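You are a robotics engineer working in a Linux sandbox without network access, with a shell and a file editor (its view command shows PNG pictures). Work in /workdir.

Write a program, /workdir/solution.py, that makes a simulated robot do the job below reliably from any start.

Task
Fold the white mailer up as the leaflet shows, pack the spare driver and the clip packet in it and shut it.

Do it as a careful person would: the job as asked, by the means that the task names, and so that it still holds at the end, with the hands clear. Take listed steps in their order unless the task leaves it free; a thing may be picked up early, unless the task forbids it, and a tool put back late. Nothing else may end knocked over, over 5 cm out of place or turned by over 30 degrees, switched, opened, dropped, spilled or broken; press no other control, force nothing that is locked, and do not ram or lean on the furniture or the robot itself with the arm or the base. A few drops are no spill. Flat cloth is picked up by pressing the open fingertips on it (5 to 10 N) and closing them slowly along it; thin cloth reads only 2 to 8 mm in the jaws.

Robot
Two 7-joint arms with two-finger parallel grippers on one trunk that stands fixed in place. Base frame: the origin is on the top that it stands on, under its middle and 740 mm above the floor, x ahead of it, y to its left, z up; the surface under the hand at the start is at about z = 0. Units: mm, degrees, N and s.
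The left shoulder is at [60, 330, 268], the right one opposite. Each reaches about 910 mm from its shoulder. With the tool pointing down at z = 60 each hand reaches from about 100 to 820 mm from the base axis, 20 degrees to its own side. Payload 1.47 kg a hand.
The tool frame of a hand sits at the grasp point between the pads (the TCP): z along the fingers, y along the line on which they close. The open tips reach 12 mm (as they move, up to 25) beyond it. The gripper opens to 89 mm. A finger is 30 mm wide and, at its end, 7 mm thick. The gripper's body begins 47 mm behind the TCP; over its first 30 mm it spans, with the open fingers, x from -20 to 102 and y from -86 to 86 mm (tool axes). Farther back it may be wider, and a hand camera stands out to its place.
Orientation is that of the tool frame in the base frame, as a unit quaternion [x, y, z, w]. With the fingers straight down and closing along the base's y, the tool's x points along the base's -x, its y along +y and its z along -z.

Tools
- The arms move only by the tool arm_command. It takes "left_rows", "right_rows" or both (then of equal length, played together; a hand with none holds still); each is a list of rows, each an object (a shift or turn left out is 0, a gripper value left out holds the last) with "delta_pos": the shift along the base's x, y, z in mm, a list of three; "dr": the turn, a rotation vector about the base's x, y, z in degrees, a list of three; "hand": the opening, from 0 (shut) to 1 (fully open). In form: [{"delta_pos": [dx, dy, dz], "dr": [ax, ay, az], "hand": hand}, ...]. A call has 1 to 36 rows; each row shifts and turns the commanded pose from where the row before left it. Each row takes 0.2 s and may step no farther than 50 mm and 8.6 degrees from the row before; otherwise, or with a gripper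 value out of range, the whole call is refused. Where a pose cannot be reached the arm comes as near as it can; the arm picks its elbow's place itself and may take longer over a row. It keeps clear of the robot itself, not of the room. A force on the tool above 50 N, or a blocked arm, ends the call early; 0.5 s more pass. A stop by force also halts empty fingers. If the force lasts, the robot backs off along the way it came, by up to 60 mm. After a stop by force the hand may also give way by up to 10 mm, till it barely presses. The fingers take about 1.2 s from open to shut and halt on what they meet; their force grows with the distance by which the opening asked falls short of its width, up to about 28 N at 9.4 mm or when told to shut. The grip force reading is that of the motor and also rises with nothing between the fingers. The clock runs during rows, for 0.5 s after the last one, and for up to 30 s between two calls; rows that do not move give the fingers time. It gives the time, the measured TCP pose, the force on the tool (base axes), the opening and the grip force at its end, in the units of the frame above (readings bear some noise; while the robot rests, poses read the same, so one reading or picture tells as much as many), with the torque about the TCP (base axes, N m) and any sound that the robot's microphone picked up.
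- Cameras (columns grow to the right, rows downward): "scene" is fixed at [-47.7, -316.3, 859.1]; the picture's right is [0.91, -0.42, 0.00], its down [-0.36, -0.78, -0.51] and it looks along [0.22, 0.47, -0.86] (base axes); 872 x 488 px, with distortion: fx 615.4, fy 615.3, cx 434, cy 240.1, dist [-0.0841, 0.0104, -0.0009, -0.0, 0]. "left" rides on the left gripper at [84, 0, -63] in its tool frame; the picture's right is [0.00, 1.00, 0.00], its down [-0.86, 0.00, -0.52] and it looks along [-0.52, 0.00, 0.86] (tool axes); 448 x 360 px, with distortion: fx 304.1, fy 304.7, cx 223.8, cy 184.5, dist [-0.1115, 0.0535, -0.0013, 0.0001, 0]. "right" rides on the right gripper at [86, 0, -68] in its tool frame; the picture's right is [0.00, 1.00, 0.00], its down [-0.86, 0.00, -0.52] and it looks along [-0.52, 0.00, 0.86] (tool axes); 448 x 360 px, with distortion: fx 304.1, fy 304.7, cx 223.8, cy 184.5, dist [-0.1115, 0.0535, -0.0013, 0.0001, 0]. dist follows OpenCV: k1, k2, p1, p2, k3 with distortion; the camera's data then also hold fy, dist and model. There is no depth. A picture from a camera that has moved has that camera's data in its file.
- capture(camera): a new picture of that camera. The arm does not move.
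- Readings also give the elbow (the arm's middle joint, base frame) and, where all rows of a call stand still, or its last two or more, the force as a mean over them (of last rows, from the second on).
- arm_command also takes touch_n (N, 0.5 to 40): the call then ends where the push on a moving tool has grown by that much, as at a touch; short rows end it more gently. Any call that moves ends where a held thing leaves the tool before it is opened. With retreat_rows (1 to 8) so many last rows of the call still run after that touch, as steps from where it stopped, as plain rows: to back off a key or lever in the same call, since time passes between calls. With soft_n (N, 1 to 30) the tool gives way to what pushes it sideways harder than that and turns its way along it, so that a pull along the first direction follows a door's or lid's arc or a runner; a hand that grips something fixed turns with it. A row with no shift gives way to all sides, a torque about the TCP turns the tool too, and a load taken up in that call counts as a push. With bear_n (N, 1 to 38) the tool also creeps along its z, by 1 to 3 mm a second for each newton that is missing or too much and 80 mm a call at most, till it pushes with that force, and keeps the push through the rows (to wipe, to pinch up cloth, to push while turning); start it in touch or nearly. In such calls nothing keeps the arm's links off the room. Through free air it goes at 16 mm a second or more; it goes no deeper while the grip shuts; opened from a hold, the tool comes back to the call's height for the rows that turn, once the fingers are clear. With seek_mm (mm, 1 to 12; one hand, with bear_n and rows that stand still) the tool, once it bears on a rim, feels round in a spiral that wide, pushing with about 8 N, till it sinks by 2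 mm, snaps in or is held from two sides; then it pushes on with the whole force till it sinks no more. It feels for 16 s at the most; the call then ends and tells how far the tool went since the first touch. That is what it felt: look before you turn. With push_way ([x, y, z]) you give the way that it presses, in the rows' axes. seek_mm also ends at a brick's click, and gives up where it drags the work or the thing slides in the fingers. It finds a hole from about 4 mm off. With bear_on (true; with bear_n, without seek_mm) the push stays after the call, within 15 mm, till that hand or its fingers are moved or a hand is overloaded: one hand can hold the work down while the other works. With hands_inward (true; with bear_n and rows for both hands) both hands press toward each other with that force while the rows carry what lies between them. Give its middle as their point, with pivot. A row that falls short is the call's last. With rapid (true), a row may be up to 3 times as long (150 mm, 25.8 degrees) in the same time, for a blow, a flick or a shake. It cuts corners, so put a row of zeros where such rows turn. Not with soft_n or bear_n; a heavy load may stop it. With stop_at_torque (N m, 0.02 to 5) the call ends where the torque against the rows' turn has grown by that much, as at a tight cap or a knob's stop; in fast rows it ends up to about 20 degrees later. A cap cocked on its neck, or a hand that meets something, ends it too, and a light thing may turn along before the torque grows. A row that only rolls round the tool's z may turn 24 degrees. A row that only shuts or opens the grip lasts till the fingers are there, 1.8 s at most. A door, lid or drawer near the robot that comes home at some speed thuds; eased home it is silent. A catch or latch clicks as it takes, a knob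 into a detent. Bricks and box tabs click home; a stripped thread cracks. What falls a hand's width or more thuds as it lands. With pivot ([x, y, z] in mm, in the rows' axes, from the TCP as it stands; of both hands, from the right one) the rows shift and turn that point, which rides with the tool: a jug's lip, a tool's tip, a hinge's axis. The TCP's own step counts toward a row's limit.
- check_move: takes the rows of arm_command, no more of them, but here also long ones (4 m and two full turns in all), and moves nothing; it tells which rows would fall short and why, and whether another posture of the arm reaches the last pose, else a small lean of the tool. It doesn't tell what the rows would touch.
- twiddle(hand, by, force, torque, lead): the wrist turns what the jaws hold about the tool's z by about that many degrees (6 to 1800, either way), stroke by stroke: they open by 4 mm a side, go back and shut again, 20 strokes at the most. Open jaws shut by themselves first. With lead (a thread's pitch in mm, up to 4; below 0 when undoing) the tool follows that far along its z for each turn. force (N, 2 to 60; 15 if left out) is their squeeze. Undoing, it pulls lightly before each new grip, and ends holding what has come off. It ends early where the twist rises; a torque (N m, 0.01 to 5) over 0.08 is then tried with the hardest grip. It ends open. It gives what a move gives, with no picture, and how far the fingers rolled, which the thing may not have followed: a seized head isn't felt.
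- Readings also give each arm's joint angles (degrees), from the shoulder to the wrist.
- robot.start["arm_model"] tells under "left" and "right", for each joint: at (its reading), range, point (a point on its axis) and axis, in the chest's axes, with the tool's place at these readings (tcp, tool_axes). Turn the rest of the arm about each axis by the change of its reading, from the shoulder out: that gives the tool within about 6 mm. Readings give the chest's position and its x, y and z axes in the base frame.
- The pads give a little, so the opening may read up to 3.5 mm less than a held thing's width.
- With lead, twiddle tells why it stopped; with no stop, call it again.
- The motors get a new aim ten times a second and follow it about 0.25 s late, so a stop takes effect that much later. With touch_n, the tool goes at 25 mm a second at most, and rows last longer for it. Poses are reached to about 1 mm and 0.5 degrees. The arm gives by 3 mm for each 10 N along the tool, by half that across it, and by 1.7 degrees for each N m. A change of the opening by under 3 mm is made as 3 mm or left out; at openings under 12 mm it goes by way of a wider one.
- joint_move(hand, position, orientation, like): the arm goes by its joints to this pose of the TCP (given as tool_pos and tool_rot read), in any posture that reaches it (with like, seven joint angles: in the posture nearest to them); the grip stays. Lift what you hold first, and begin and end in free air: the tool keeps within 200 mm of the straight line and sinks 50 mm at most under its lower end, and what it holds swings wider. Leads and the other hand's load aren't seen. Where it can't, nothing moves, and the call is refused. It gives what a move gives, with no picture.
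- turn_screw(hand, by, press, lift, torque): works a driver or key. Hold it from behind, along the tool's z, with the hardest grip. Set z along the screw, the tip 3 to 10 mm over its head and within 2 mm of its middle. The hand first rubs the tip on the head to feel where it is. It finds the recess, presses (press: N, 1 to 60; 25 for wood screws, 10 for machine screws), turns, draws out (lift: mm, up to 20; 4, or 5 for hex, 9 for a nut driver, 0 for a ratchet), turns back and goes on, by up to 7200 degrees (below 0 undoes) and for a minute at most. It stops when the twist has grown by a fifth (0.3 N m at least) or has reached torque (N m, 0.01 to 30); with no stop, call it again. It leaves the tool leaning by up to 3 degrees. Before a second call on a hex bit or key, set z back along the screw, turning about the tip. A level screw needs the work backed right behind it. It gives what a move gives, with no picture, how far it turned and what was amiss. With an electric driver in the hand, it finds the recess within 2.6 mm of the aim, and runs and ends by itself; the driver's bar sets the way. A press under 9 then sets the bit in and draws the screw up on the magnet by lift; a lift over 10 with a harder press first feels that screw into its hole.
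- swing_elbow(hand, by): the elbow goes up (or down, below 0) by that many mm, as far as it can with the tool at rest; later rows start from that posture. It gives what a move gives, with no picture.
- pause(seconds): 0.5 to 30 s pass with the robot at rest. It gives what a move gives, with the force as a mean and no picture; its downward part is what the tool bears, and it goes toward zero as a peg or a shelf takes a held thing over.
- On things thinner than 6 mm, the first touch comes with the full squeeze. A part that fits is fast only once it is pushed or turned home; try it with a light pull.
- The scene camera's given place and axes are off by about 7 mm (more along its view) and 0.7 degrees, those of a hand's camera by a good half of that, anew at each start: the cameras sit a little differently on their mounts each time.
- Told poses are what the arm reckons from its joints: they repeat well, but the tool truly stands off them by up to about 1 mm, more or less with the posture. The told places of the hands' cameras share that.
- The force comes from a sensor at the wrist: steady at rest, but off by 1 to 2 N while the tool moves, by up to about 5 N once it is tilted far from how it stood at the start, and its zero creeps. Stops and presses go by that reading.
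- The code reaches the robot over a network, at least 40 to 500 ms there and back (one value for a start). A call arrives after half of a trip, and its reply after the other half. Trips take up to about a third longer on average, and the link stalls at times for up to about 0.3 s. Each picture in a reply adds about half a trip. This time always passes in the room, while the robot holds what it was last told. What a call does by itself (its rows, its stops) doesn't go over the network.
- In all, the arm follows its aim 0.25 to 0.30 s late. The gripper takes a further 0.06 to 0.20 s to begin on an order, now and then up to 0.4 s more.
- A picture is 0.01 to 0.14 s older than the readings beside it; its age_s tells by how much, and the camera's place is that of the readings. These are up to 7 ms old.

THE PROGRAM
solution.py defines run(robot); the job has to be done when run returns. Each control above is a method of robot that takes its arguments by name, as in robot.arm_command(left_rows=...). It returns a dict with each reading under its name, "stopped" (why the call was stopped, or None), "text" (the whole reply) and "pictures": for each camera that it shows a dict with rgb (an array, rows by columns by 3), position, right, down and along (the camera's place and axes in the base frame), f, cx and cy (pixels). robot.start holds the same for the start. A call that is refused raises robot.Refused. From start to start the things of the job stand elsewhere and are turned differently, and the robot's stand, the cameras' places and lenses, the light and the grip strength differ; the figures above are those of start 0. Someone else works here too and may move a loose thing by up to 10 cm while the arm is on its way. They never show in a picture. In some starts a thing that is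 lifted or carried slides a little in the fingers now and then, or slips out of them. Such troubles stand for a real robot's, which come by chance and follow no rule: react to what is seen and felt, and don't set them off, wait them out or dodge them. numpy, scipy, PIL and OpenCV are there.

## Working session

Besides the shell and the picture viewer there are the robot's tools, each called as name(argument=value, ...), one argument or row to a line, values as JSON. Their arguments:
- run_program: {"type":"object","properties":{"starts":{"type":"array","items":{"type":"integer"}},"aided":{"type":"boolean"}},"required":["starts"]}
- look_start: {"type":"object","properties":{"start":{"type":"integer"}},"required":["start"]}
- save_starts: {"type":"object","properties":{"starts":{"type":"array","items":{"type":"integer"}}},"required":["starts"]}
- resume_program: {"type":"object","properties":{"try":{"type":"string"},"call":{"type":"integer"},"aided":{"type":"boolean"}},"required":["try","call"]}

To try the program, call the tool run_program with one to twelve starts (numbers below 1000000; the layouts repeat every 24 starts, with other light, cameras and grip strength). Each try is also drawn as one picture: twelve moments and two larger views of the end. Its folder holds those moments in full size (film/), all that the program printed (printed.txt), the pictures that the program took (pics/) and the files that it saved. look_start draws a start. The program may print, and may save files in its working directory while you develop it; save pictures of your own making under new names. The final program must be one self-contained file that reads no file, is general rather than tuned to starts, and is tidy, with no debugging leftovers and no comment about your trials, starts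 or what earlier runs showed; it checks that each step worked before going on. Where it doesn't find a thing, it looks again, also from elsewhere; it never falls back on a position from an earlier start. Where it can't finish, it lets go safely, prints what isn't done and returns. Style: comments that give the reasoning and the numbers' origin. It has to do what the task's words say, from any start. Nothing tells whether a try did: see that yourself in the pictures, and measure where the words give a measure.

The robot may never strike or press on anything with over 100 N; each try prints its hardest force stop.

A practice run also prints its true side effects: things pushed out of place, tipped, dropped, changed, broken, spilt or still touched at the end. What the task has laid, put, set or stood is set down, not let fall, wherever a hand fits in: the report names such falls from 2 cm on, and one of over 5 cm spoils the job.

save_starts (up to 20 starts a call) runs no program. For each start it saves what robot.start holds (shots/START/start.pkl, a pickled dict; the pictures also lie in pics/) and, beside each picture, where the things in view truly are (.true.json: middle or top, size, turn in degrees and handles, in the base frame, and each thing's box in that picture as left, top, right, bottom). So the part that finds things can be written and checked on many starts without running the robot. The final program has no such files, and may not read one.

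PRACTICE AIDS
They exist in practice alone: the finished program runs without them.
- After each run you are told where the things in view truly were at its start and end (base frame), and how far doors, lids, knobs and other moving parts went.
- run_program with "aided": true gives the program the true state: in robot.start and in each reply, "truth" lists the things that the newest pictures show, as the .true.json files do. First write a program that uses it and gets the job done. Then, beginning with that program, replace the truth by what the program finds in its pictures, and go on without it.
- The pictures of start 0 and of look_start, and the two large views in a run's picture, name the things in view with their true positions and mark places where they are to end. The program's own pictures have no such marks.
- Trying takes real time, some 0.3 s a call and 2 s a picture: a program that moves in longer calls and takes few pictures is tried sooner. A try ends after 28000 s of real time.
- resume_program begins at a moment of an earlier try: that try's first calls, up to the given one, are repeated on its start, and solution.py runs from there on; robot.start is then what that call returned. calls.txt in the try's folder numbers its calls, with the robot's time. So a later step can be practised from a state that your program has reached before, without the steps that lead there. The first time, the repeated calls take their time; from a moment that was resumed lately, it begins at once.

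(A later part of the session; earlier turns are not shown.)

```bash
cd /workdir && ls && cat core.py
```

```text
cam.py
core.py
dbg.py
e6.py
e7.py
mk.sh
mont.py
old
ops.py
pics
runs
shots
sim.py
solution.py
start0
t.py
t_ik.py
t_shape.py
import itertools
import re
from collections import namedtuple

import cv2
import numpy as np
from scipy import ndimage
from scipy.optimize import least_squares
from scipy.spatial.distance import cdist
from scipy.spatial.transform import Rotation

HANDS = ('left', 'right')
OTHER = {'left': 'right', 'right': 'left'}
UP = np.array([0.0, 0.0, 1.0])
OPEN = 89.0             # widest opening of a gripper
ROW_TIME = 0.2
LEVER = 300.0           # mm that weigh as much as one radian when a posture is solved


class Trouble(Exception):
    """A step did not give the result that the next one needs."""


# ------------------------------------------------------------------ geometry

def vec(*v):
    return np.array(v, float)


def cos(deg):
    return np.cos(np.radians(deg))


def sin(deg):
    return np.sin(np.radians(deg))


def wrap(deg):
    return (deg + 180) % 360 - 180


def azimuth(v):
    return np.degrees(np.arctan2(v[1], v[0]))


def heading(deg):
    return vec(cos(deg), sin(deg), 0)


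def turn(rotvec):
    """Rotation matrix of a rotation vector in degrees."""
    return cv2.Rodrigues(np.radians(np.asarray(rotvec, float)))[0]


def turn_between(a, b):
    """Rotation vector, in degrees, that takes attitude a to attitude b."""
    return Rotation.from_matrix(b @ a.T).as_rotvec(degrees=True)


def attitude(camera, toward=0, lean=0):
    """Fingers down, the camera on the side of azimuth `camera`, the wrist leaning to azimuth `toward`."""
    return turn(heading(toward + 90) * lean) @ turn(UP * camera) @ np.diag([1.0, -1.0, -1.0])


def fingertip(width, side=0):
    """Tool coordinates of a pad's lower edge (side +-1) or of the point between both (side 0).

    The fingers swing on 55 mm links, so they reach 25 mm past the TCP when nearly shut and 12 mm when open.
    """
    return vec(0, side * width / 2, np.sqrt(55 ** 2 - (width / 2 - 9) ** 2) - 29.9)


class Way(namedtuple('Way', 'point rot width side', defaults=(0, 0))):
    """A waypoint: place of the fingertip named by `side`, attitude and opening of a hand."""

    @property
    def tcp(self):
        return self.point - self.rot @ fingertip(self.width, self.side)

    def by(self, side):
        """The same pose, told by another fingertip."""
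        return Way(self.tcp + self.rot @ fingertip(self.width, side), self.rot, self.width, side)

    def shifted(self, step):
        return self._replace(point=self.point + step)

    def at_height(self, z):
        return self.shifted(UP * (z - self.point[2]))


class Frame(namedtuple('Frame', 'x y yaw mirror', defaults=(1,))):
    """A frame on the table. With mirror -1 its x runs the other way, so one motion serves both sides."""

    def at(self, x, y, z=0.0):
        return vec(self.x, self.y, z) + heading(self.yaw) * x * self.mirror + heading(self.yaw + 90) * y

    def place(self, points):
        return (points * vec(self.mirror, 1, 1)) @ turn(UP * self.yaw).T + vec(self.x, self.y, 0)

    def local(self, points):
        return (points - vec(self.x, self.y, 0)) @ turn(UP * self.yaw) * vec(self.mirror, 1, 1)

    def bearing(self, deg):
        return self.yaw + (deg if self.mirror > 0 else 180 - deg)

    def side(self, mirror):
        return self._replace(mirror=mirror)

    def way(self, x, y, z, camera, toward=0, lean=0, width=0, pad=None):
        """Waypoint in this frame; `pad` is the azimuth of the finger whose pad is to be at the point."""
        rot = attitude(self.bearing(camera), self.bearing(toward), lean)
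        side = 0 if pad is None else np.sign(rot[:, 1] @ heading(self.bearing(pad)))
        return Way(self.at(x, y, z), rot, width, side)


# ------------------------------------------------------------------ the arms

class Arm:
    """Kinematics of one arm, to choose postures and to tell beforehand whether a pose has room."""

    def __init__(self, model, chest):
        self.zero = np.array(model['at'])
        self.limits = np.array(model['range'])
        self.points = np.array(model['point']) + chest
        self.axes = np.array(model['axis'])
        self.tcp = np.array(model['tcp']) + chest
        self.rot = Rotation.from_matrix(np.array(model['tool_axes']).T).as_matrix()
        self.shoulder = self.points[1]

    def forward(self, joints):
        """Points and axes of the joints, place and attitude of the tool."""
        rot, shift, points, axes = np.eye(3), np.zeros(3), [], []
        for point, axis, angle in zip(self.points, self.axes, joints - self.zero):
            points.append(rot @ point + shift)
            axes.append(rot @ axis)
            rot = rot @ turn(axis * angle)
            shift = points[-1] - rot @ point
        return np.array(points), np.array(axes), rot @ self.tcp + shift, rot @ self.rot

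    def solve(self, way, joints):
        """The joint angles nearest to `joints` that reach a waypoint, or None."""
        for _ in range(25):
            points, axes, tcp, rot = self.forward(joints)
            miss = np.r_[(way.tcp - tcp) / LEVER, np.radians(turn_between(rot, way.rot))]
            if np.abs(miss).max() < 2e-3:
                return joints
            slope = np.c_[np.cross(axes, tcp - points) / LEVER, axes]
            step = np.degrees(slope @ np.linalg.solve(slope.T @ slope + 1e-4 * np.eye(6), miss))
            joints = np.clip(joints + step * min(1, 25 / np.abs(step).max()), *self.limits.T)
        return None

    def ease(self, joints):
        """1 for a posture well clear of joint limits and singularities, falling to 0 at them."""
        points, axes, tcp, _ = self.forward(joints)
        weakest = np.linalg.svd(np.c_[np.cross(axes, tcp - points) / LEVER, axes])[1][-1]
        return min(1, weakest / 0.22, np.abs(joints[:, None] - self.limits).min() / 14)

    def postures(self, ways):
        """Ease and joint angles along waypoints, with the elbow up or, if that goes better, swung aside."""
        out = azimuth(ways[0].tcp - ways[0].rot[:, 2] * 250 - self.shoulder)
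        roll = np.clip(wrap(out - azimuth(ways[0].rot[:, 0])), -160, 160)
        sense = np.sign(self.axes[0][2]) ** np.arange(1, 8)     # the arms count their roll joints oppositely
        best = 0, None
        for aside, tilt in ((0, -20), (60, -45), (-60, -45)):
            joints, path = sense * vec(out + aside, tilt, -aside, 130, 0, 70, roll), []
            for way in ways:
                joints = self.solve(way, joints)
                if joints is None:
                    break
                path.append(joints)
            else:
                ease = min(map(self.ease, path)) * (0.9 if aside else 1)
                best = max(best, (ease, path), key=lambda option: option[0])
            if best[0] > 0.85:
                break
        return best

    def balls(self, joints, width):
        """The arm and its hand as balls (x, y, z, radius); the first four are its fixed column."""
        points, axes, tcp, rot = self.forward(joints)
        wrist = points[5]
        knee = wrist + axes[4] * (axes[4] @ (points[3] - wrist))
        head = tcp - rot[:, 2] * 247
        links = ((self.shoulder * vec(1, 1, 0), self.shoulder, 65, 4), (self.shoulder, points[3], 60, 5),
                 (knee, wrist, 50, 7), (wrist, head, 50, 3), (head, tcp - rot[:, 2] * 125, 42, 4))
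        arm = [np.c_[np.linspace(a, b, n), np.full(n, r)] for a, b, r, n in links]
        return np.vstack(arm + [hand_balls(Way(tcp + rot @ fingertip(width), rot, width))])


def hand_balls(way):
    """Fingers, knuckles, body and camera of a gripper as balls, sized from its drawing and its pictures."""
    half = way.width / 2
    rows = [(x, s * y, back, r) for s in (-1, 1) for x, y, back, r in (
        (-9, half + 3, 7, 7), (9, half + 3, 7, 7), (0, half + 4, 28, 16), (0, half + 18, 52, 16),
        (0, 38 + 0.85 * half, 68, 13), (0, 28, 92, 25), (0, 25, 122, 32))]
    rows += [(52, 0, 142, 16), (90, 0, 108, 26), (-40, 0, 124, 21), (-40, 0, 144, 21)]
    rows = np.array(rows)
    return np.c_[way.by(0).point + (rows[:, :3] * vec(1, 1, -1)) @ way.rot.T, rows[:, 3]]


def gap(a, b):
    """Least distance between two sets of balls."""
    return (cdist(a[:, :3], b[:, :3]) - a[:, 3:] - b[:, 3]).min()


class Body:
    """Moves the hands along waypoints and keeps the latest readings."""

    def __init__(self, robot):
        self.robot = robot
        self.reading = robot.start
        chest = np.array(robot.start['chest position'])
        self.arm = {h: Arm(robot.start['arm_model'][h], chest) for h in HANDS}
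        self.aim = {h: self.measured(h) for h in HANDS}     # where the hands are meant to be
        self.told = dict(self.aim)                          # where the robot counts its rows from

    def measured(self, hand):
        rot = Rotation.from_quat(self.reading[hand + '_tool_rot']).as_matrix()
        width = self.width(hand)
        return Way(self.reading[hand + '_tool_pos'] + rot @ fingertip(width), rot, width)

    def width(self, hand):
        return float(np.clip(self.reading[hand + '_grip_width'], 0, OPEN))

    def force(self, hand):
        return np.array(self.reading[hand + '_contact_force'])

    def joints(self, hand):
        return np.array(self.reading[hand + '_joint angles'])

    def move(self, paths, speed=150, spin=40, **options):
        """Play the waypoints of one or both hands together, at `speed` mm/s and `spin` degrees/s at most."""
        poses = {h: [self.aim[h]] for h in HANDS}
        for i in range(max(map(len, paths.values()))):
            legs, count = {}, 1
            for h in HANDS:
                end = paths[h][min(i, len(paths[h]) - 1)] if h in paths else self.aim[h]
                begin = poses[h][-1].by(end.side)
                legs[h] = begin, end, turn_between(begin.rot, end.rot)
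                seconds = max(np.linalg.norm(end.point - begin.point) / speed,
                              np.linalg.norm(legs[h][2]) / spin, abs(end.width - begin.width) / 40)
                count = max(count, int(np.ceil(seconds / ROW_TIME - 1e-6)))
            for h, (begin, end, twist) in legs.items():
                poses[h] += [Way(begin.point + (end.point - begin.point) * t, turn(twist * t) @ begin.rot,
                                 begin.width + (end.width - begin.width) * t, end.side)
                             for t in np.arange(1, count + 1) / count]
        self.play({h: p[1:] for h, p in poses.items()}, options)

    def play(self, poses, options):
        done, total, restarts = 0, len(poses['left']), 0
        while done < total:
            rows = {h: self.rows(self.told[h], poses[h][done:done + 36]) for h in HANDS}
            busy = [h for h in HANDS if any(rows[h])] or HANDS[:1]
            still = {'delta_pos': [0, 0, 0]}
            self.reading = self.robot.arm_command(
                **{h + '_rows': [row or still for row in rows[h]] for h in busy}, **options)
            text = self.reading['text']
            stop = re.search(r'stopped in row (\d+)', text)
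            done += int(stop.group(1)) if stop else len(rows['left'])
            self.aim = {h: poses[h][done - 1] for h in HANDS}
            self.told = dict(self.aim)
            if not self.reading['stopped'] and 'out of reach' not in text:
                continue
            # After any stop the robot counts on from the measured poses of both hands.
            self.told = {h: self.measured(h) for h in HANDS}
            restarts += 1
            if 'left the tool' in text and restarts < 6:
                # Also reported when a flap merely slides off a finger; the steps check their results.
                done -= 1
                continue
            self.aim = {h: Way(w.tcp + w.rot @ fingertip(self.aim[h].width), w.rot, self.aim[h].width)
                        for h, w in self.told.items()}
            raise Trouble(self.reading['stopped'] or 'a pose is out of reach')

    @staticmethod
    def rows(last, poses):
        rows = []
        for pose in poses:
            step, twist, row = pose.tcp - last.tcp, turn_between(last.rot, pose.rot), {}
            if max(np.abs(step).max(), np.abs(twist).max()) > 1e-6:
                row.update(delta_pos=step.tolist(), dr=twist.tolist())
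            if abs(pose.width - last.width) > 1e-6:
                row['hand'] = float(np.clip(pose.width / OPEN, 0, 1))
            rows.append(row)
            last = pose
        return rows

    def go(self, hand, *ways, **options):
        self.move({hand: ways}, **options)

    def grip(self, hand, width):
        """Open or shut the fingers where the hand stands; gives the opening that they came to."""
        self.reading = self.robot.arm_command(**{hand + '_rows': [{'hand': width / OPEN}]})
        if self.reading['stopped']:
            self.told = {h: self.measured(h) for h in HANDS}
        for book in (self.aim, self.told):
            way = book[hand]
            book[hand] = Way(way.tcp + way.rot @ fingertip(width), way.rot, width)
        return self.width(hand)

    def wait(self, seconds):
        self.reading = self.robot.pause(seconds=seconds)

    def push(self, hand, direction, newtons, limit, free):
        """Advance until the hand pushes that hard, `limit` mm at most; `free` is its force reading in free air.

        Arm and fingers give by about 1 mm for every 2 to 3 N, so steps of a third of the lack don't overshoot.
        """
        gone = 0
        while True:
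            lack = newtons - (free - self.force(hand)) @ direction
            if lack < 0.15 * newtons or gone >= limit:
                return lack < 0.15 * newtons
            step = np.clip(lack / 2.8, 1, 7)
            self.go(hand, self.aim[hand].shifted(direction * step), speed=35)
            gone += step

    def swing(self, hand, way, *later):
        """Go by the joints, in free air, which also undoes the drift of the elbow."""
        path = self.arm[hand].postures([way, *later])[1]
        if path is None:
            raise Trouble('a pose is out of reach')
        try:
            self.reading = self.robot.joint_move(hand=hand, position=way.tcp.tolist(), like=path[0].tolist(),
                                                 orientation=Rotation.from_matrix(way.rot).as_quat().tolist())
        except self.robot.Refused as refusal:
            raise Trouble(str(refusal)) from refusal
        width = self.aim[hand].width
        self.aim[hand] = self.told[hand] = Way(way.tcp + way.rot @ fingertip(width), way.rot, width)
```

```bash
cd /workdir && cat ops.py dbg.py e6.py mk.sh t.py
```

```text
# ------------------------------------------------------------------ folding

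CARD = 3.0
HALF_LENGTH, HALF_WIDTH = 83.3, 49.0
WALL, LID, TUCK = 63.0, 94.7, 55.0
EAR_X, WING_X = 80.0, 72.0
SIDE_FOLD, SIDE_END = 146.6, 216.0
HIGH = 255
SIDE_HAND = {1: 'right', -1: 'left'}


def travel(b, hand, way, *more, high=HIGH):
    rise(b, hand, high)
    if abs(b.aim[hand].width - way.width) > 1:
        b.grip(hand, way.width)
    above = way.at_height(max(high, way.point[2]))
    b.swing(hand, above, way.at_height((above.point[2] + way.point[2]) / 2), way, *more)
    b.go(hand, way, speed=200)


def rise(b, hand, high=HIGH):
    if b.aim[hand].point[2] < high - 15:
        b.go(hand, b.aim[hand].at_height(high), speed=220)


def bear(b, hand, newtons):
    """From just above the card: press it on the table."""
    free = b.force(hand)
    b.go(hand, b.aim[hand].shifted(-UP * 10), speed=50)
    if not b.push(hand, -UP, newtons, 30, free):
        raise Trouble('found no table under the holding hand')
    aside = (b.force(hand) - free) * vec(1, 1, 0)
    if np.linalg.norm(aside) > 3:
        b.go(hand, b.aim[hand].shifted(aside / 3))


def over(way, z):
    """The waypoint raised so that the lowest corner of its fingers is at height z."""
    drop = abs(way.rot[2, 0]) * 15 + abs(way.rot[2, 1]) * (way.width / 2 + 6.5)
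    return way.by(0).at_height(z + drop)


def hold(b, hand, way, newtons):
    travel(b, hand, over(way, CARD + 8))
    bear(b, hand, newtons)


def flap_way(hinge, out, z, lean=5, width=40):
    return hinge.way(out, 0, z, 90, 0, lean, width, pad=0)


def pry(b, hand, hinge, length):
    travel(b, hand, flap_way(hinge, length + 8, 10))
    free = b.force(hand)
    b.go(hand, flap_way(hinge, length + 8, 1), speed=40)
    b.push(hand, -UP, 3.5, 8, free)
    b.go(hand, b.aim[hand].shifted(-heading(hinge.bearing(0)) * 10), speed=30)
    if not b.push(hand, -heading(hinge.bearing(0)), 12, 14, free):
        raise Trouble('edge not felt')
    x, _, z = hinge.local(b.aim[hand].point)
    felt = hinge.local(b.measured(hand).by(b.aim[hand].side).point)[0] - 1.5
    crease = felt - length
    b.go(hand, *[flap_way(hinge, crease + (x - crease) * cos(a), z + (x - crease) * sin(a)) for a in range(8, 65, 8)], speed=40)
    held = np.linalg.norm(b.force(hand) - free) > 4
    show(b, f'pried {crease:.1f}')
    b.go(hand, flap_way(hinge, crease + length * 0.75, length * 0.8), flap_way(hinge, crease + length + 2, length * 0.6), speed=60)
    if not held:
        raise Trouble('flap slipped')
    return Frame(*hinge.at(crease, 0)[:2], hinge.yaw, hinge.mirror)


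def take_flap(b, hand, hinge, length):
    b.go(hand, flap_way(hinge, length + 2, 9), flap_way(hinge, length * cos(20), 10),
         flap_way(hinge, length * cos(48), length * 0.52), flap_way(hinge, 12, length - 27, 0, 24), speed=60)
    return 1.5 < b.grip(hand, 0) < 6


def hinge_frame(box, x, y, out, camera):
    """Frame on a crease of the flat blank: x along the flap (azimuth `out`), y toward azimuth `camera`."""
    if wrap(box.bearing(camera) - box.bearing(out)) > 0:
        return Frame(*box.at(x, y)[:2], box.bearing(out), 1)
    return Frame(*box.at(x, y)[:2], box.bearing(out) - 180, -1)


def carried(way, old, new):
    """Where a hand that holds the mailer has to be for it to go from one place to another."""
    old, new = old.side(1), new.side(1)
    return way._replace(point=new.place(old.local(way.point)), rot=turn(UP * (new.yaw - old.yaw)) @ way.rot)


def raise_back(b, box, work):
    hand, helper = SIDE_HAND[-box.mirror], SIDE_HAND[box.mirror]
    hold(b, helper, box.way(66, -12, 0, 0, 20, 5), 12)
    show(b, 'hold', draw={})
    flat = b.aim[hand]
    arc = lambda a: flat.shifted((WALL + LID) * (heading(box.bearing(90)) * (cos(a) - 1) + UP * sin(a)))
    b.go(hand, *map(arc, range(8, 89, 8)), speed=120)
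    show(b, 'up', draw={})
    b.wait(2)
    b.go(hand, *map(arc, range(80, 55, -8)), speed=120)
    b.go(helper, b.aim[helper].at_height(60), box.way(110, -12, 160, 0))
    show(b, 'back')
    b.go(hand, carried(b.aim[hand], box, work), speed=80)
    show(b, 'moved', draw={})
    return carried(flat, box, work)


def pin_side(b, box):
    hold(b, SIDE_HAND[box.mirror], box.way(188, 0, 0, 90, 90, 6), 12)


def crease_back(b, box, flat):
    hand = SIDE_HAND[-box.mirror]
    arc = lambda a: flat.shifted((WALL + LID) * (heading(box.bearing(90)) * (cos(a) - 1) + UP * sin(a)))
    b.go(hand, *map(arc, range(64, 89, 8)), speed=120)
    at = lambda y, z, width=84: box.way(-30, y, z, 180, 0, 0, width, pad=90)
    b.go(hand, at(58, 185, 30), at(58, 170), at(55, 145))
    show(b, 'behind', draw={})
    sweep = [at(HALF_WIDTH + 142 * cos(a), 3 + 142 * sin(a)) for a in range(90, 161, 10)]
    b.go(hand, *sweep[:3], speed=100)
    for i in range(3,len(sweep)):
        b.go(hand, sweep[i]); show(b, 90+10*i, cap=['scene'] if i==5 else [])
        if np.linalg.norm(b.force(hand))>6: break
    b.wait(5)
    show(b, 'pressed', draw={}, cap=['scene'])
    b.go(hand, *sweep[i::-1], at(65, 235))
    b.go(hand, at(-75, 235, 0), at(-75, 172, 0))
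    show(b, 'released', draw={}, cap=['scene'])
    b.go(hand, at(60, 175, 0), at(-60, 180, 0), speed=80)
    show(b, 'nudged', draw={}, cap=['scene'])


def pry_front(b, box):
    hand, helper = SIDE_HAND[-box.mirror], SIDE_HAND[box.mirror]
    hinge = hinge_frame(box, -30, -HALF_WIDTH, -90, 180)
    travel(b, hand, flap_way(hinge, WALL + 8, HIGH))
    hold(b, helper, box.way(20, 8, 0, 20, 60, 14), 25)
    show(b, 'hold', draw={})
    hinge = pry(b, hand, hinge, WALL)
    show(b, 'let go', draw={})


def crease_front(b, box):
    hand = SIDE_HAND[-box.mirror]
    at = lambda y, z: box.way(-30, y, z, 180)
    b.go(hand, at(-128, 180), at(-128, 45))
    b.go(hand, at(-128, 8), at(-121, 9), at(-104, 32), at(-50, 42), speed=60)
    sweep = [at(-HALF_WIDTH - 42 * cos(a) - 7, 3 + 42 * sin(a)) for a in range(90, 166, 15)]
    b.go(hand, *sweep, speed=60)
    b.wait(5)
    show(b, 'pressed', draw={})
    b.go(hand, *sweep[::-1], at(-62, 75), at(-12, 75), at(-12, 52))
    show(b, 'released')
    b.go(hand, at(-37, 52), at(-25, 52), at(-30, 80), speed=60)
    show(b, 'nudged', draw={})


def pin_base(b, box, newtons=14):
    hold(b, SIDE_HAND[-box.mirror], box.way(-125, -5, 0, -90), newtons)


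def fold_ears(b, box):
    hand = SIDE_HAND[box.mirror]
    slant = lambda x, y: over(box.way(x, y, 0, 0, 0, 27), 5)
    path = [slant(112, 70), slant(114, 36), slant(108, 16), slant(92, 14)]
    travel(b, hand, slant(150, 70), *path)
    b.go(hand, path[0]); show(b, 'behind ear', draw=dict(az=20))
    b.go(hand, *path[1:], speed=50)
    show(b, 'back ear', draw=dict(az=-60))
    b.go(hand, slant(150, 5))
    at = lambda x, y, lean=0: over(box.way(x, y, 0, -90, -90, lean), 5)
    front = [at(112, -80), at(116, -30), at(108, -10), at(80, -6), at(60, -12), at(47, -19)]
    back = [at(125, 0, 10), at(110, 8, 10), at(80, 6, 10), at(60, 12, 10), at(47, 19, 10)]
    travel(b, hand, *front, *back)
    b.go(hand, *front, speed=50); b.wait(4)
    show(b, 'front ear', draw={})
    b.go(hand, *front[:1:-1], back[0])
    show(b, 'between')
    b.go(hand, *back, speed=50); b.wait(4)
    show(b, 'back ear', draw={})
    b.go(hand, *back[::-1], at(140, -20))
    show(b, 'ears', draw={})


# ---- development helpers
import time as _time
_T0 = _time.time()
TRUTH = {}
np.set_printoptions(precision=1, suppress=True, linewidth=200)


class Spy:
    def __init__(s, robot):
        s.robot = robot; s.start = robot.start; s.Refused = robot.Refused; s.sim = type(robot).__name__ == 'Sim'; TRUTH.clear(); s.note(robot.start); s.calls = 0
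    def note(s, r):
        s.fresh = set()
        for t in r.get('truth', []):
            n = t['name'].replace('white mailer ', ''); TRUTH[n] = t; s.fresh.add(n)
        return r
    def __getattr__(s, name):
        def call(**kw):
            r = s.note(getattr(s.robot, name)(**kw)); s.calls += 1
            extra = [l[:170] for l in r.get('text', '').split('\n') if l and not l.startswith(('time', 'left_', 'right_', 'chest', 'left joints', 'right joints'))]
            if extra and name != 'capture': print('   !', *extra)
            return r
        return call


def true_frame(name='white mailer'):
    t = TRUTH[name]
    return Frame(t['centre'][0], t['centre'][1], t['yaw'])


def show(b, tag='', F=None, draw=None, hands=HANDS, cap=()):
    F = F or true_frame(); m = TRUTH['white mailer']; spy = b.robot
    f = lambda v, d=0: '(' + ' '.join(f'{x:.{d}f}' for x in v) + ')'
    print(f"{tag} [#{spy.calls} {b.reading['time']:.0f}s/{_time.time()-_T0:.0f}] box({m['centre'][0]:.0f} {m['centre'][1]:.0f} {m['yaw']:.0f}{' t%d' % m['tilt'] if m['tilt'] else ''})",
          *[f"{''.join(x[0] for x in n.split())}={t['now']:.0f}" + ('' if n in spy.fresh else '?') for n, t in sorted(TRUTH.items()) if abs(t.get('now', 0)) > 1.6],
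          *[f"{h[0].upper()}{f(F.local(b.measured(h).point))}f{f(F.local(b.force(h) + F.at(0, 0)), 1)}w{b.width(h):.0f}" for h in hands if b.measured(h).point[2] < 230])
    if spy.sim:
        print('      ', spy.robot.report())
        if draw is not None: spy.robot.draw(tag, **draw)
    else:
        for c in cap: spy.capture(camera=c)
SETUP=dict(k=0,items=[(203,370,0),(270,-450,0)])
def run(robot):
    b=Body(Spy(robot)); F=true_frame()
    hinge=hinge_frame(F,-30,206.7,90,180)
    hold(b,'right',F.way(15,136,0,-60,-70,24),25); show(b,'hold')
    hinge=pry(b,'left',hinge,TUCK); show(b,'let go')
    print(take_flap(b,'left',hinge,TUCK)); show(b,'pinch',draw={})
    b.go('right',b.aim['right'].at_height(30),F.way(150,120,100,-60,-70,10)); travel(b,'right',Way(vec(300,-300,HIGH),attitude(0)))
    A=Frame(150,0,-90); B=Frame(297,0,-90)
    b.go('left',carried(b.aim['left'],true_frame(),A),speed=100); show(b,'A')
    flat=raise_back(b,true_frame(),B); F=true_frame()
    pin_side(b,B); crease_back(b,B,flat)
#!/bin/bash
cat core.py ops.py dbg.py "$@" > solution.py
import sys,sim,traceback
exec(open('core.py').read()); exec(compile(open('ops.py').read(),'ops.py','exec')); exec(open('dbg.py').read()); ARGS=sys.argv[2:]; exec(compile(open(sys.argv[1]).read(),sys.argv[1],'exec'))
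S=sim.Sim(**SETUP)
try: run(S)
except Trouble as e: print('TROUBLE',e,S.report(),S.q,[f.lineno for f in traceback.extract_tb(e.__traceback__)]); S.draw('trouble')
S.save()
```

```bash
cd /workdir && cat sim.py
```

```text
"""Design model: MuJoCo card + compliant floating hands + kinematic arms, with the robot's API."""
import mujoco, pickle, json, glob, sys, time
from core import *
np.set_printoptions(precision=1,suppress=True,linewidth=200)
def rect(x0,x1,y0,y1): return [(x0,y0),(x1,y0),(x1,y1),(x0,y1)]
# name,parent,hinge point,axis,width,polys
PAN=[('base',None,None,None,0,[rect(-83,83,-47.5,47.5)]),
 ('front wall','base',(0,-49),(-1,0,0),160,[rect(-79.7,79.7,-112,-49.3)]),
 ('back wall','base',(0,49),(1,0,0),160,[rect(-79.7,79.7,49.3,111.7)]),
 ('lid','back wall',(0,112),(1,0,0),144,[rect(-71.7,71.7,112.3,206.4)]),
 ('tuck flap','lid',(0,206.7),(1,0,0),136,[[(-68,207),(68,207),(68,242),(62,256),(48,262),(-48,262),(-62,256),(-68,242)]])]
for n,s in(('right',1),('left',-1)):
    f=lambda P:[(s*x,y) for x,y in P]; ax=(0,-s,0); ear=[(80.3,56),(90,52.2),(120,52.2),(123.5,55),(123.5,93.5),(100,108),(80.3,109.5)]
    PAN+=[(n+' back ear','back wall',(80*s,0),ax,58,[f(ear)]),(n+' front ear','front wall',(80*s,0),ax,58,[f([(x,-y) for x,y in ear])]),
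      (n+' lid wing','lid',(72*s,0),ax,85,[f([(72.3,114),(104,128),(126,154),(126,180),(72.3,199)])]),
      (n+' outer wall','base',(83.3*s,0),ax,100,[f(rect(83.6,146.3,-50.5,50.5))]),
      (n+' wall top',n+' outer wall',(146.6*s,0),ax,100,[f(rect(146.9,152.9,-47,47))]),
      (n+' inner wall',n+' wall top',(153.2*s,0),ax,92,[f([(153.5,-46),(213.3,-43),(213.3,43),(153.5,46)]),f(rect(212,214.6,-9,9))])]
def layout(k):
    T={}
    for f in glob.glob(f'shots/{k}/pics/*.true.json'):
        for t in json.load(open(f))['things']: T[t['name']]=t
    return T
def hand_xml(h):
    fing=''
    for s in(1,-1):
        g=lambda n,x,y0,y1,s0,s1:f'<geom name="{h}.{n}{s}" type="box" size="{x/1e3} {(y1-y0)/2e3} {(s1-s0)/2e3}" pos="0 {s*(y0+y1)/2e3} {-(s0+s1)/2e3}" mass=".03" contype="{2 if h=="left" else 4}" conaffinity="{5 if h=="left" else 3}"/>'
        fing+=f'<body gravcomp="1"><joint name="{h}y{s}" type="slide" axis="0 {s} 0" stiffness="6000" damping="60"/><joint name="{h}z{s}" type="slide" axis="0 0 1" stiffness="30000" damping="150"/>'+g('pad',15,0,2,.1,40).replace('mass','friction="1" mass')+g('finger',16,1,6.5,0,41)+g('rib',8,6.5,12.5,8.5,41)+f'<geom name="{h}.slant{s}" type="mesh" mesh="slant{s}" mass=".02" contype="{2 if h=="left" else 4}" conaffinity="{5 if h=="left" else 3}"/>'+g('knuckle',6,20,49,55,72)+g('link',15,6,16,42,72)+'</body>'
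    c=f'contype="{2 if h=="left" else 4}" conaffinity="{5 if h=="left" else 3}" mass="0"'
    return f'''<body name="{h}" gravcomp="1"><inertial pos="0 0 0" mass="1" diaginertia=".005 .005 .005"/>'''+''.join(f'<joint name="{h}{i}" type="slide" axis="{a}" stiffness="2800" damping="100"/>' for i,a in enumerate(('1 0 0','0 1 0','0 0 1')))+f'''<joint name="{h}r" type="ball" stiffness="60" damping="1.1"/>
<geom name="{h}.body" type="mesh" mesh="body" {c}/><geom name="{h}.wrist" type="mesh" mesh="wrist" {c}/><geom name="{h}.camera" type="box" size=".015 .021 .015" pos=".093 0 -.082" euler="0 -31 0" {c}/><geom name="{h}.bracket" type="box" size=".04 .015 .003" pos=".068 0 -.114" euler="0 -31 0" {c}/><geom name="{h}.block" type="box" size=".015 .014 .021" pos="-.043 0 -.109" {c}/>{fing}</body>'''
def build(box,items):
    mesh=lambda n,V:f'<mesh name="{n}" vertex="{" ".join("%.5f"%(x/1e3) for v in V for x in v)}"/>'
    A=[mesh('body',[(x*a,y*b,z) for a,b,z in((22,50,-45),(32,50,-100),(36,42,-135)) for x in(1,-1) for y in(1,-1)]),mesh('wrist',[(40*cos(a),40*sin(a),z) for a in range(0,360,36) for z in(-125,-280)])]
    A+=[mesh(f'slant{s}',[(x,s*y,-z) for x in(8,-8) for y,z in((6,38),(12.5,38),(32,56),(32,61),(6,50))]) for s in(1,-1)]
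    def body(p):
        n,par,hp,ax,w,polys=p; x=f'<body name="{n}"'
        x+=f' pos="{box[0]/1e3} {box[1]/1e3} 0" euler="0 0 {box[2]}"><freejoint/>' if par is None else f'><joint name="{n}" pos="{hp[0]/1e3} {hp[1]/1e3} .0015" axis="{ax[0]} {ax[1]} 0" range="{LO} {100 if "top" in n or "inner" in n else 180}" armature="5e-5" damping="{w*4e-5}" solreffriction=".004 1" solimpfriction=".99 .999 .001" solreflimit=".004 1"/>'
        for i,P in enumerate(polys):
            A.append(mesh(f'{n}{i}',[(a,b,z) for a,b in P for z in(0,3)])); x+=f'<geom name="{n}{"" if i==0 else " tab"}" type="mesh" mesh="{n}{i}" density="170"/>'
        return x+''.join(body(q) for q in PAN if q[1]==n)+'</body>'
    B=body(PAN[0])+''.join(f'<body name="{n}" pos="{p[0]/1e3} {p[1]/1e3} {s[2]/2e3}" euler="0 0 {p[2]}"><freejoint/><geom name="{n}" type="box" size="{s[0]/2e3} {s[1]/2e3} {s[2]/2e3}" mass=".04"/></body>' for n,(p,s) in items.items())
    return f'''<mujoco><option timestep=".002" cone="elliptic" impratio="30" integrator="implicitfast"><flag multiccd="enable"/></option><default><geom friction=".48" solref=".005 1" solimp=".99 .999 .001"/></default>
<asset>{"".join(A)}</asset><worldbody><geom name="table" type="plane" size="1 1 1"/>{B}{hand_xml("left")}{hand_xml("right")}</worldbody><contact>{"".join(f'<exclude body1="{a} {e} ear" body2="{o}"/>' for a in HANDS for e in ("front","back") for o in ("base",))*EXCL}</contact></mujoco>'''
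LO=-60; EXCL=0
ab=lambda n:''.join(x[0] for x in n.split())
class Refused(Exception): pass
class Sim:
    Refused=Refused; model=True
    def __init__(s,k=0,box=None,angles={},items=None):
        s.start=pickle.load(open(f'shots/{k}/start.pkl','rb')); T=s.T=layout(k); g=lambda n,d:(*T[n]['centre'][:2],T[n]['yaw']) if n in T else d
        s.leaf=Frame(*g('leaflet',(500,-250,-90)))
        s.items={'spare driver':(g('spare driver',(250,500,0)),(74,36,22)),'clip packet':(g('clip packet',(250,-500,0)),(62,42,17))}
        for n,p in zip(list(s.items),items or []): s.items[n]=(p,s.items[n][1])
        s.m=m=mujoco.MjModel.from_xml_string(build(box or g('white mailer',0),s.items)); s.d=d=mujoco.MjData(m)
        s.arm={h:Arm(s.start['arm_model'][h],np.array(s.start['chest position'])) for h in HANDS}
        s.q={h:np.array(s.start[h+'_joint angles']) for h in HANDS}
        s.cmd={h:[np.array(s.start[h+'_tool_pos']),Rotation.from_quat(s.start[h+'_tool_rot']).as_matrix(),89.] for h in HANDS}; s.wm={h:89. for h in HANDS}
        s.hn=[p[0] for p in PAN[1:]]; s.hj=np.array([m.joint(n).id for n in s.hn]); s.hq=m.jnt_qposadr[s.hj]; s.hd=m.jnt_dofadr[s.hj]; s.hw=np.array([p[4] for p in PAN[1:]])
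        s.peak=np.zeros(len(s.hn)); s.rest=np.zeros(len(s.hn)); s.latched=set(); s.br=np.full(len(s.hn),200.)
        for i,n in enumerate(s.hn):
            if ab(n) in angles: a,p=angles[ab(n)]; d.qpos[s.hq[i]]=np.radians(a); s.peak[i]=p; s.rest[i]=.6*p
        for n,p in zip(s.items,items or []): d.qpos[m.jnt_qposadr[m.body(n).jntadr[0]]+2]+=.003
        s.hadr={h:m.jnt_qposadr[m.joint(h+'0').id] for h in HANDS}
        for h in HANDS: s.drive(h,*s.cmd[h]); a=s.hadr[h]; d.qpos[a:a+11]=m.qpos_spring[a:a+11]
        s.gn=[m.geom(i).name for i in range(m.ngeom)]; s.touch={}; s.warn={}; s.shots=[]
        s.run(.1); s.start={**s.start,**s.reply()}
    def width(s,h): a=s.hadr[h]; return 1e3*(s.d.qpos[a+7]+s.d.qpos[a+9])
    def drive(s,h,p,R,w):
        a=s.hadr[h]; q=np.zeros(4); mujoco.mju_mat2Quat(q,R.ravel())
        if w<=0: w=-7
        s.wm[h]+=np.clip(w-s.wm[h],-1.5,1.5); wm=s.wm[h]=max(s.wm[h],s.width(h)-9.4)
        if s.width(h)<1.5 and s.d.time>0: wm=max(wm,0)
        t=fingertip(max(wm,0))[2]/1e3
        s.m.qpos_spring[a:a+11]=[*(p/1e3),*q,wm/2e3,t,wm/2e3,t]
    def tick(s):
        m,d=s.m,s.d; a=np.degrees(d.qpos[s.hq]); s.peak=np.maximum(s.peak,a)
        s.rest=np.maximum(s.rest,np.where(a>10,.46*a,-99)); s.rest+=np.maximum(0,np.where(a>10,.61*a,-99)-s.rest)*.02/2.5; s.rest=np.minimum(s.rest,a+48)
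        M=s.hw*np.interp(s.peak,[20,45],[1.1e-3,.5e-3]); k=M/np.radians(20+.54*np.maximum(s.peak,20))
        s.br=np.clip(s.br,a-2.06,a+2.06); ref=np.radians(s.rest-10+5*s.br)/6; k=k*6; fr=0
        for n,sg in(('right',1),('left',-1)):
            i=[s.hn.index(n+x) for x in(' outer wall',' wall top',' inner wall')]
            if abs(a[i[0]]-90)<12 and a[i[1]]+a[i[2]]>177.5: s.latched.add(n)
            if n in s.latched: k[i]=4; ref[i]=np.pi/2
        m.jnt_stiffness[s.hj]=k; m.qpos_spring[s.hq]=ref; m.dof_frictionloss[s.hd]=fr
        mujoco.mj_step(m,d,10); F={}
        for g,adr in zip(d.contact.geom,d.contact.efc_address):
            n=s.gn[g[0]],s.gn[g[1]]
            if adr<0 or (n[0]=='table' and '.' not in n[1]): continue
            n='~'.join(sorted(x[0].upper()+x[x.index('.'):].rstrip('-1') if '.' in x else ab(x) for x in n)); F[n]=F.get(n,0)+d.efc_force[adr]
        for n,f in F.items(): s.touch[n]=max(s.touch.get(n,0),f)
    def run(s,t,old=None):
        N=round(t/.02); tw={h:turn_between(old[h][1],s.cmd[h][1]) for h in HANDS} if old else 0
        for i in range(1,N+1):
            for h in HANDS:
                p,R,w=s.cmd[h]
                if old: p=old[h][0]+(p-old[h][0])*i/N; R=turn(tw[h]*i/N)@old[h][1]
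                s.drive(h,p,R,w)
            s.tick()
    def force(s,h): a=s.hadr[h]; return 2800*(s.d.qpos[a:a+3]-s.m.qpos_spring[a:a+3])
    def pose(s,h): b=s.d.body(h); return b.xpos*1e3,b.xmat.reshape(3,3).copy()
    def note(s,n,v,lim):
        if v<lim: s.warn[n]=min(s.warn.get(n,1e9),v)
    def check(s):
        B={h:s.arm[h].balls(s.q[h],max(0,s.cmd[h][2])) for h in HANDS}
        s.note('arms',gap(B['left'],B['right']),10)
        for h in HANDS:
            p,ax,t,R=s.arm[h].forward(s.q[h]); s.note(h+' sing',100*np.linalg.svd(np.c_[np.cross(ax,t-p)/300,ax])[1][-1],14); s.note(h+' limit',np.min(np.abs(s.q[h][:,None]-s.arm[h].limits)),6)
            s.note(h+' column',gap(B[h][:4],B[h][14:]),10); s.note(h+' pole',gap(np.array([[0,0,z,55. if z<130 else 22] for z in range(0,700,30)]),B[h]),15)
            L=s.leaf.local(B[h][:,:3]); e=np.maximum(np.abs(L[:,0])-210,0); t=np.clip(((L[:,1]+96)*193+L[:,2]*265)/(193**2+265**2),0,1)
            s.note(h+' leaflet',np.min(np.sqrt(e**2+(L[:,1]+96-193*t)**2+(L[:,2]-265*t)**2)-B[h][:,3]),10)
    def reply(s,text='',stopped=None):
        r={'text':text,'stopped':stopped,'time':s.d.time}
        for h in HANDS:
            p,R=s.pose(h); r.update({h+'_tool_pos':p.tolist(),h+'_tool_rot':Rotation.from_matrix(R).as_quat().tolist(),h+'_contact_force':s.force(h).tolist(),h+'_grip_width':s.width(h),h+'_joint angles':s.q[h].round(1).tolist(),h+'_grip_force':3*(s.width(h)-s.wm[h]),h+'_torque':[0,0,0]})
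        T=[{'name':'white mailer '+n,'now':np.degrees(s.d.qpos[a])} for n,a in zip(s.hn,s.hq)]
        for n in('base',*s.items):
            p,R=s.pose(n); T.append({'name':'white mailer' if n=='base' else n,'centre':p.round(0).tolist(),'yaw':round(azimuth(R[:,0])),'tilt':round(np.degrees(np.arccos(min(1,R[2,2]))))})
        r['truth']=T+[{'name':'leaflet','centre':[s.leaf.x,s.leaf.y,133],'yaw':s.leaf.yaw}]; return r
    def arm_command(s,left_rows=None,right_rows=None,**kw):
        rows={h:r for h,r in(('left',left_rows),('right',right_rows)) if r}; text=''; stopped=None
        for i in range(len(next(iter(rows.values())))):
            old={h:list(s.cmd[h]) for h in HANDS}; t=.2
            for h,R in rows.items():
                r=R[i]; dp=np.array(r.get('delta_pos',[0,0,0.])); dr=np.array(r.get('dr',[0,0,0.]))
                if np.linalg.norm(dp)>50 or np.linalg.norm(dr)>8.6: raise Refused('row too long')
                p,Q,w=s.cmd[h]; s.cmd[h]=[p+dp,turn(dr)@Q,89*r['hand'] if 'hand' in r else w]
                if list(r)==['hand']: t=.2+abs(w-s.cmd[h][2])/70
                p,Q,w=s.cmd[h]; q=s.arm[h].solve(Way(p+Q@fingertip(0),Q),s.q[h])
                if q is None: text=h+' out of reach'; s.cmd[h]=old[h]
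                else: s.q[h]=q
            s.run(t,old); s.check()
            if text: break
        s.run(.4)
        if max(np.linalg.norm(s.force(h)) for h in HANDS)>50: text=stopped=f'stopped in row {i+1}: force'
        if text:
            for h in HANDS: s.cmd[h][:2]=s.pose(h)
        return s.reply(text,stopped)
    def pause(s,seconds): s.run(seconds); return s.reply()
    def joint_move(s,hand,position,orientation,like=None):
        R=Rotation.from_quat(orientation).as_matrix(); q0=s.q[hand]; q1=np.array(like)
        for t in np.arange(1,9)/8:
            old={h:list(s.cmd[h]) for h in HANDS}; s.q[hand]=q0+(q1-q0)*t
            s.cmd[hand][:2]=s.arm[hand].forward(s.q[hand])[2:] if t<1 else (np.array(position),R); s.run(.1,old); s.check()
        s.run(.3); return s.reply()
    def capture(s,camera): return {'pictures':{camera:None},'truth':s.reply()['truth']}
    def report(s):
        t=' '.join(f'{n}:{f:.0f}' if f>2 else f'{n}:{f:.1f}' for n,f in sorted(s.touch.items()) if f>.05)+''.join(f' !{n}={v:.0f}' for n,v in s.warn.items()); s.touch={}; s.warn={}; return t
    def draw(s,tag,az=-50,el=25,size=370,span=330,at=(0,0,70)):
        from scipy.spatial import ConvexHull
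        m,d=s.m,s.d; c,M=s.pose('base'); az+=azimuth(M[:,0]); c=c+turn(UP*azimuth(M[:,0]))@vec(*at)
        n=heading(az)*cos(el)+UP*sin(el); r=heading(az+90); V=np.array([r,-np.cross(n,r),n])
        im=np.full((size,size,3),(70,100,130),np.uint8); Z=np.full((size,size),-1e9); yy,xx=np.mgrid[:size,:size]; ID=np.zeros((size,size),int)
        for g in range(1,m.ngeom):
            if m.geom_type[g]==6: P=np.array(list(itertools.product((1,-1),repeat=3)))*m.geom_size[g]
            else: i=m.geom_dataid[g]; P=m.mesh_vert[m.mesh_vertadr[i]:][:m.mesh_vertnum[i]]
            P=((P@d.geom_xmat[g].reshape(3,3).T+d.geom_xpos[g])*1e3-c)@V.T*size/span+size/2; H=ConvexHull(P); nm=s.gn[g]
            col=vec(200,120,90) if nm.startswith('left.') else vec(90,90,200) if nm.startswith('right.') else vec(90,200,90) if nm in s.items else vec(170,250,250) if 'ear' in nm or 'wing' in nm else vec(250,250,250)
            for f,e in zip(H.simplices,H.equations):
                if e[2]<.02: continue
                k=np.zeros((size,size),np.uint8); cv2.fillConvexPoly(k,(P[f,:2]*8).astype(np.int32),1,shift=3); k=np.nonzero(k)
                z=np.clip(-(e[0]*k[1]+e[1]*k[0]+e[3])/e[2],P[f,2].min(),P[f,2].max()); o=z>Z[k]; k=(k[0][o],k[1][o]); Z[k]=z[o]; ID[k]=g
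                im[k]=col*(.55+.45*abs(e[:3]@vec(.4,-.7,.59)))
        im[1:,1:][(ID[1:,1:]!=ID[:-1,1:])|(ID[1:,1:]!=ID[1:,:-1])]//=2
        cv2.putText(im,str(tag),(4,16),0,.5,(0,255,255),1); s.shots.append(im)
    def save(s):
        I=s.shots
        if I: I=I+[I[0]*0]*(-len(I)%4 if len(I)>4 else 0); cv2.imwrite('pics/s.png',np.vstack([np.hstack(I[i:i+4]) for i in range(0,len(I),4)]))
```

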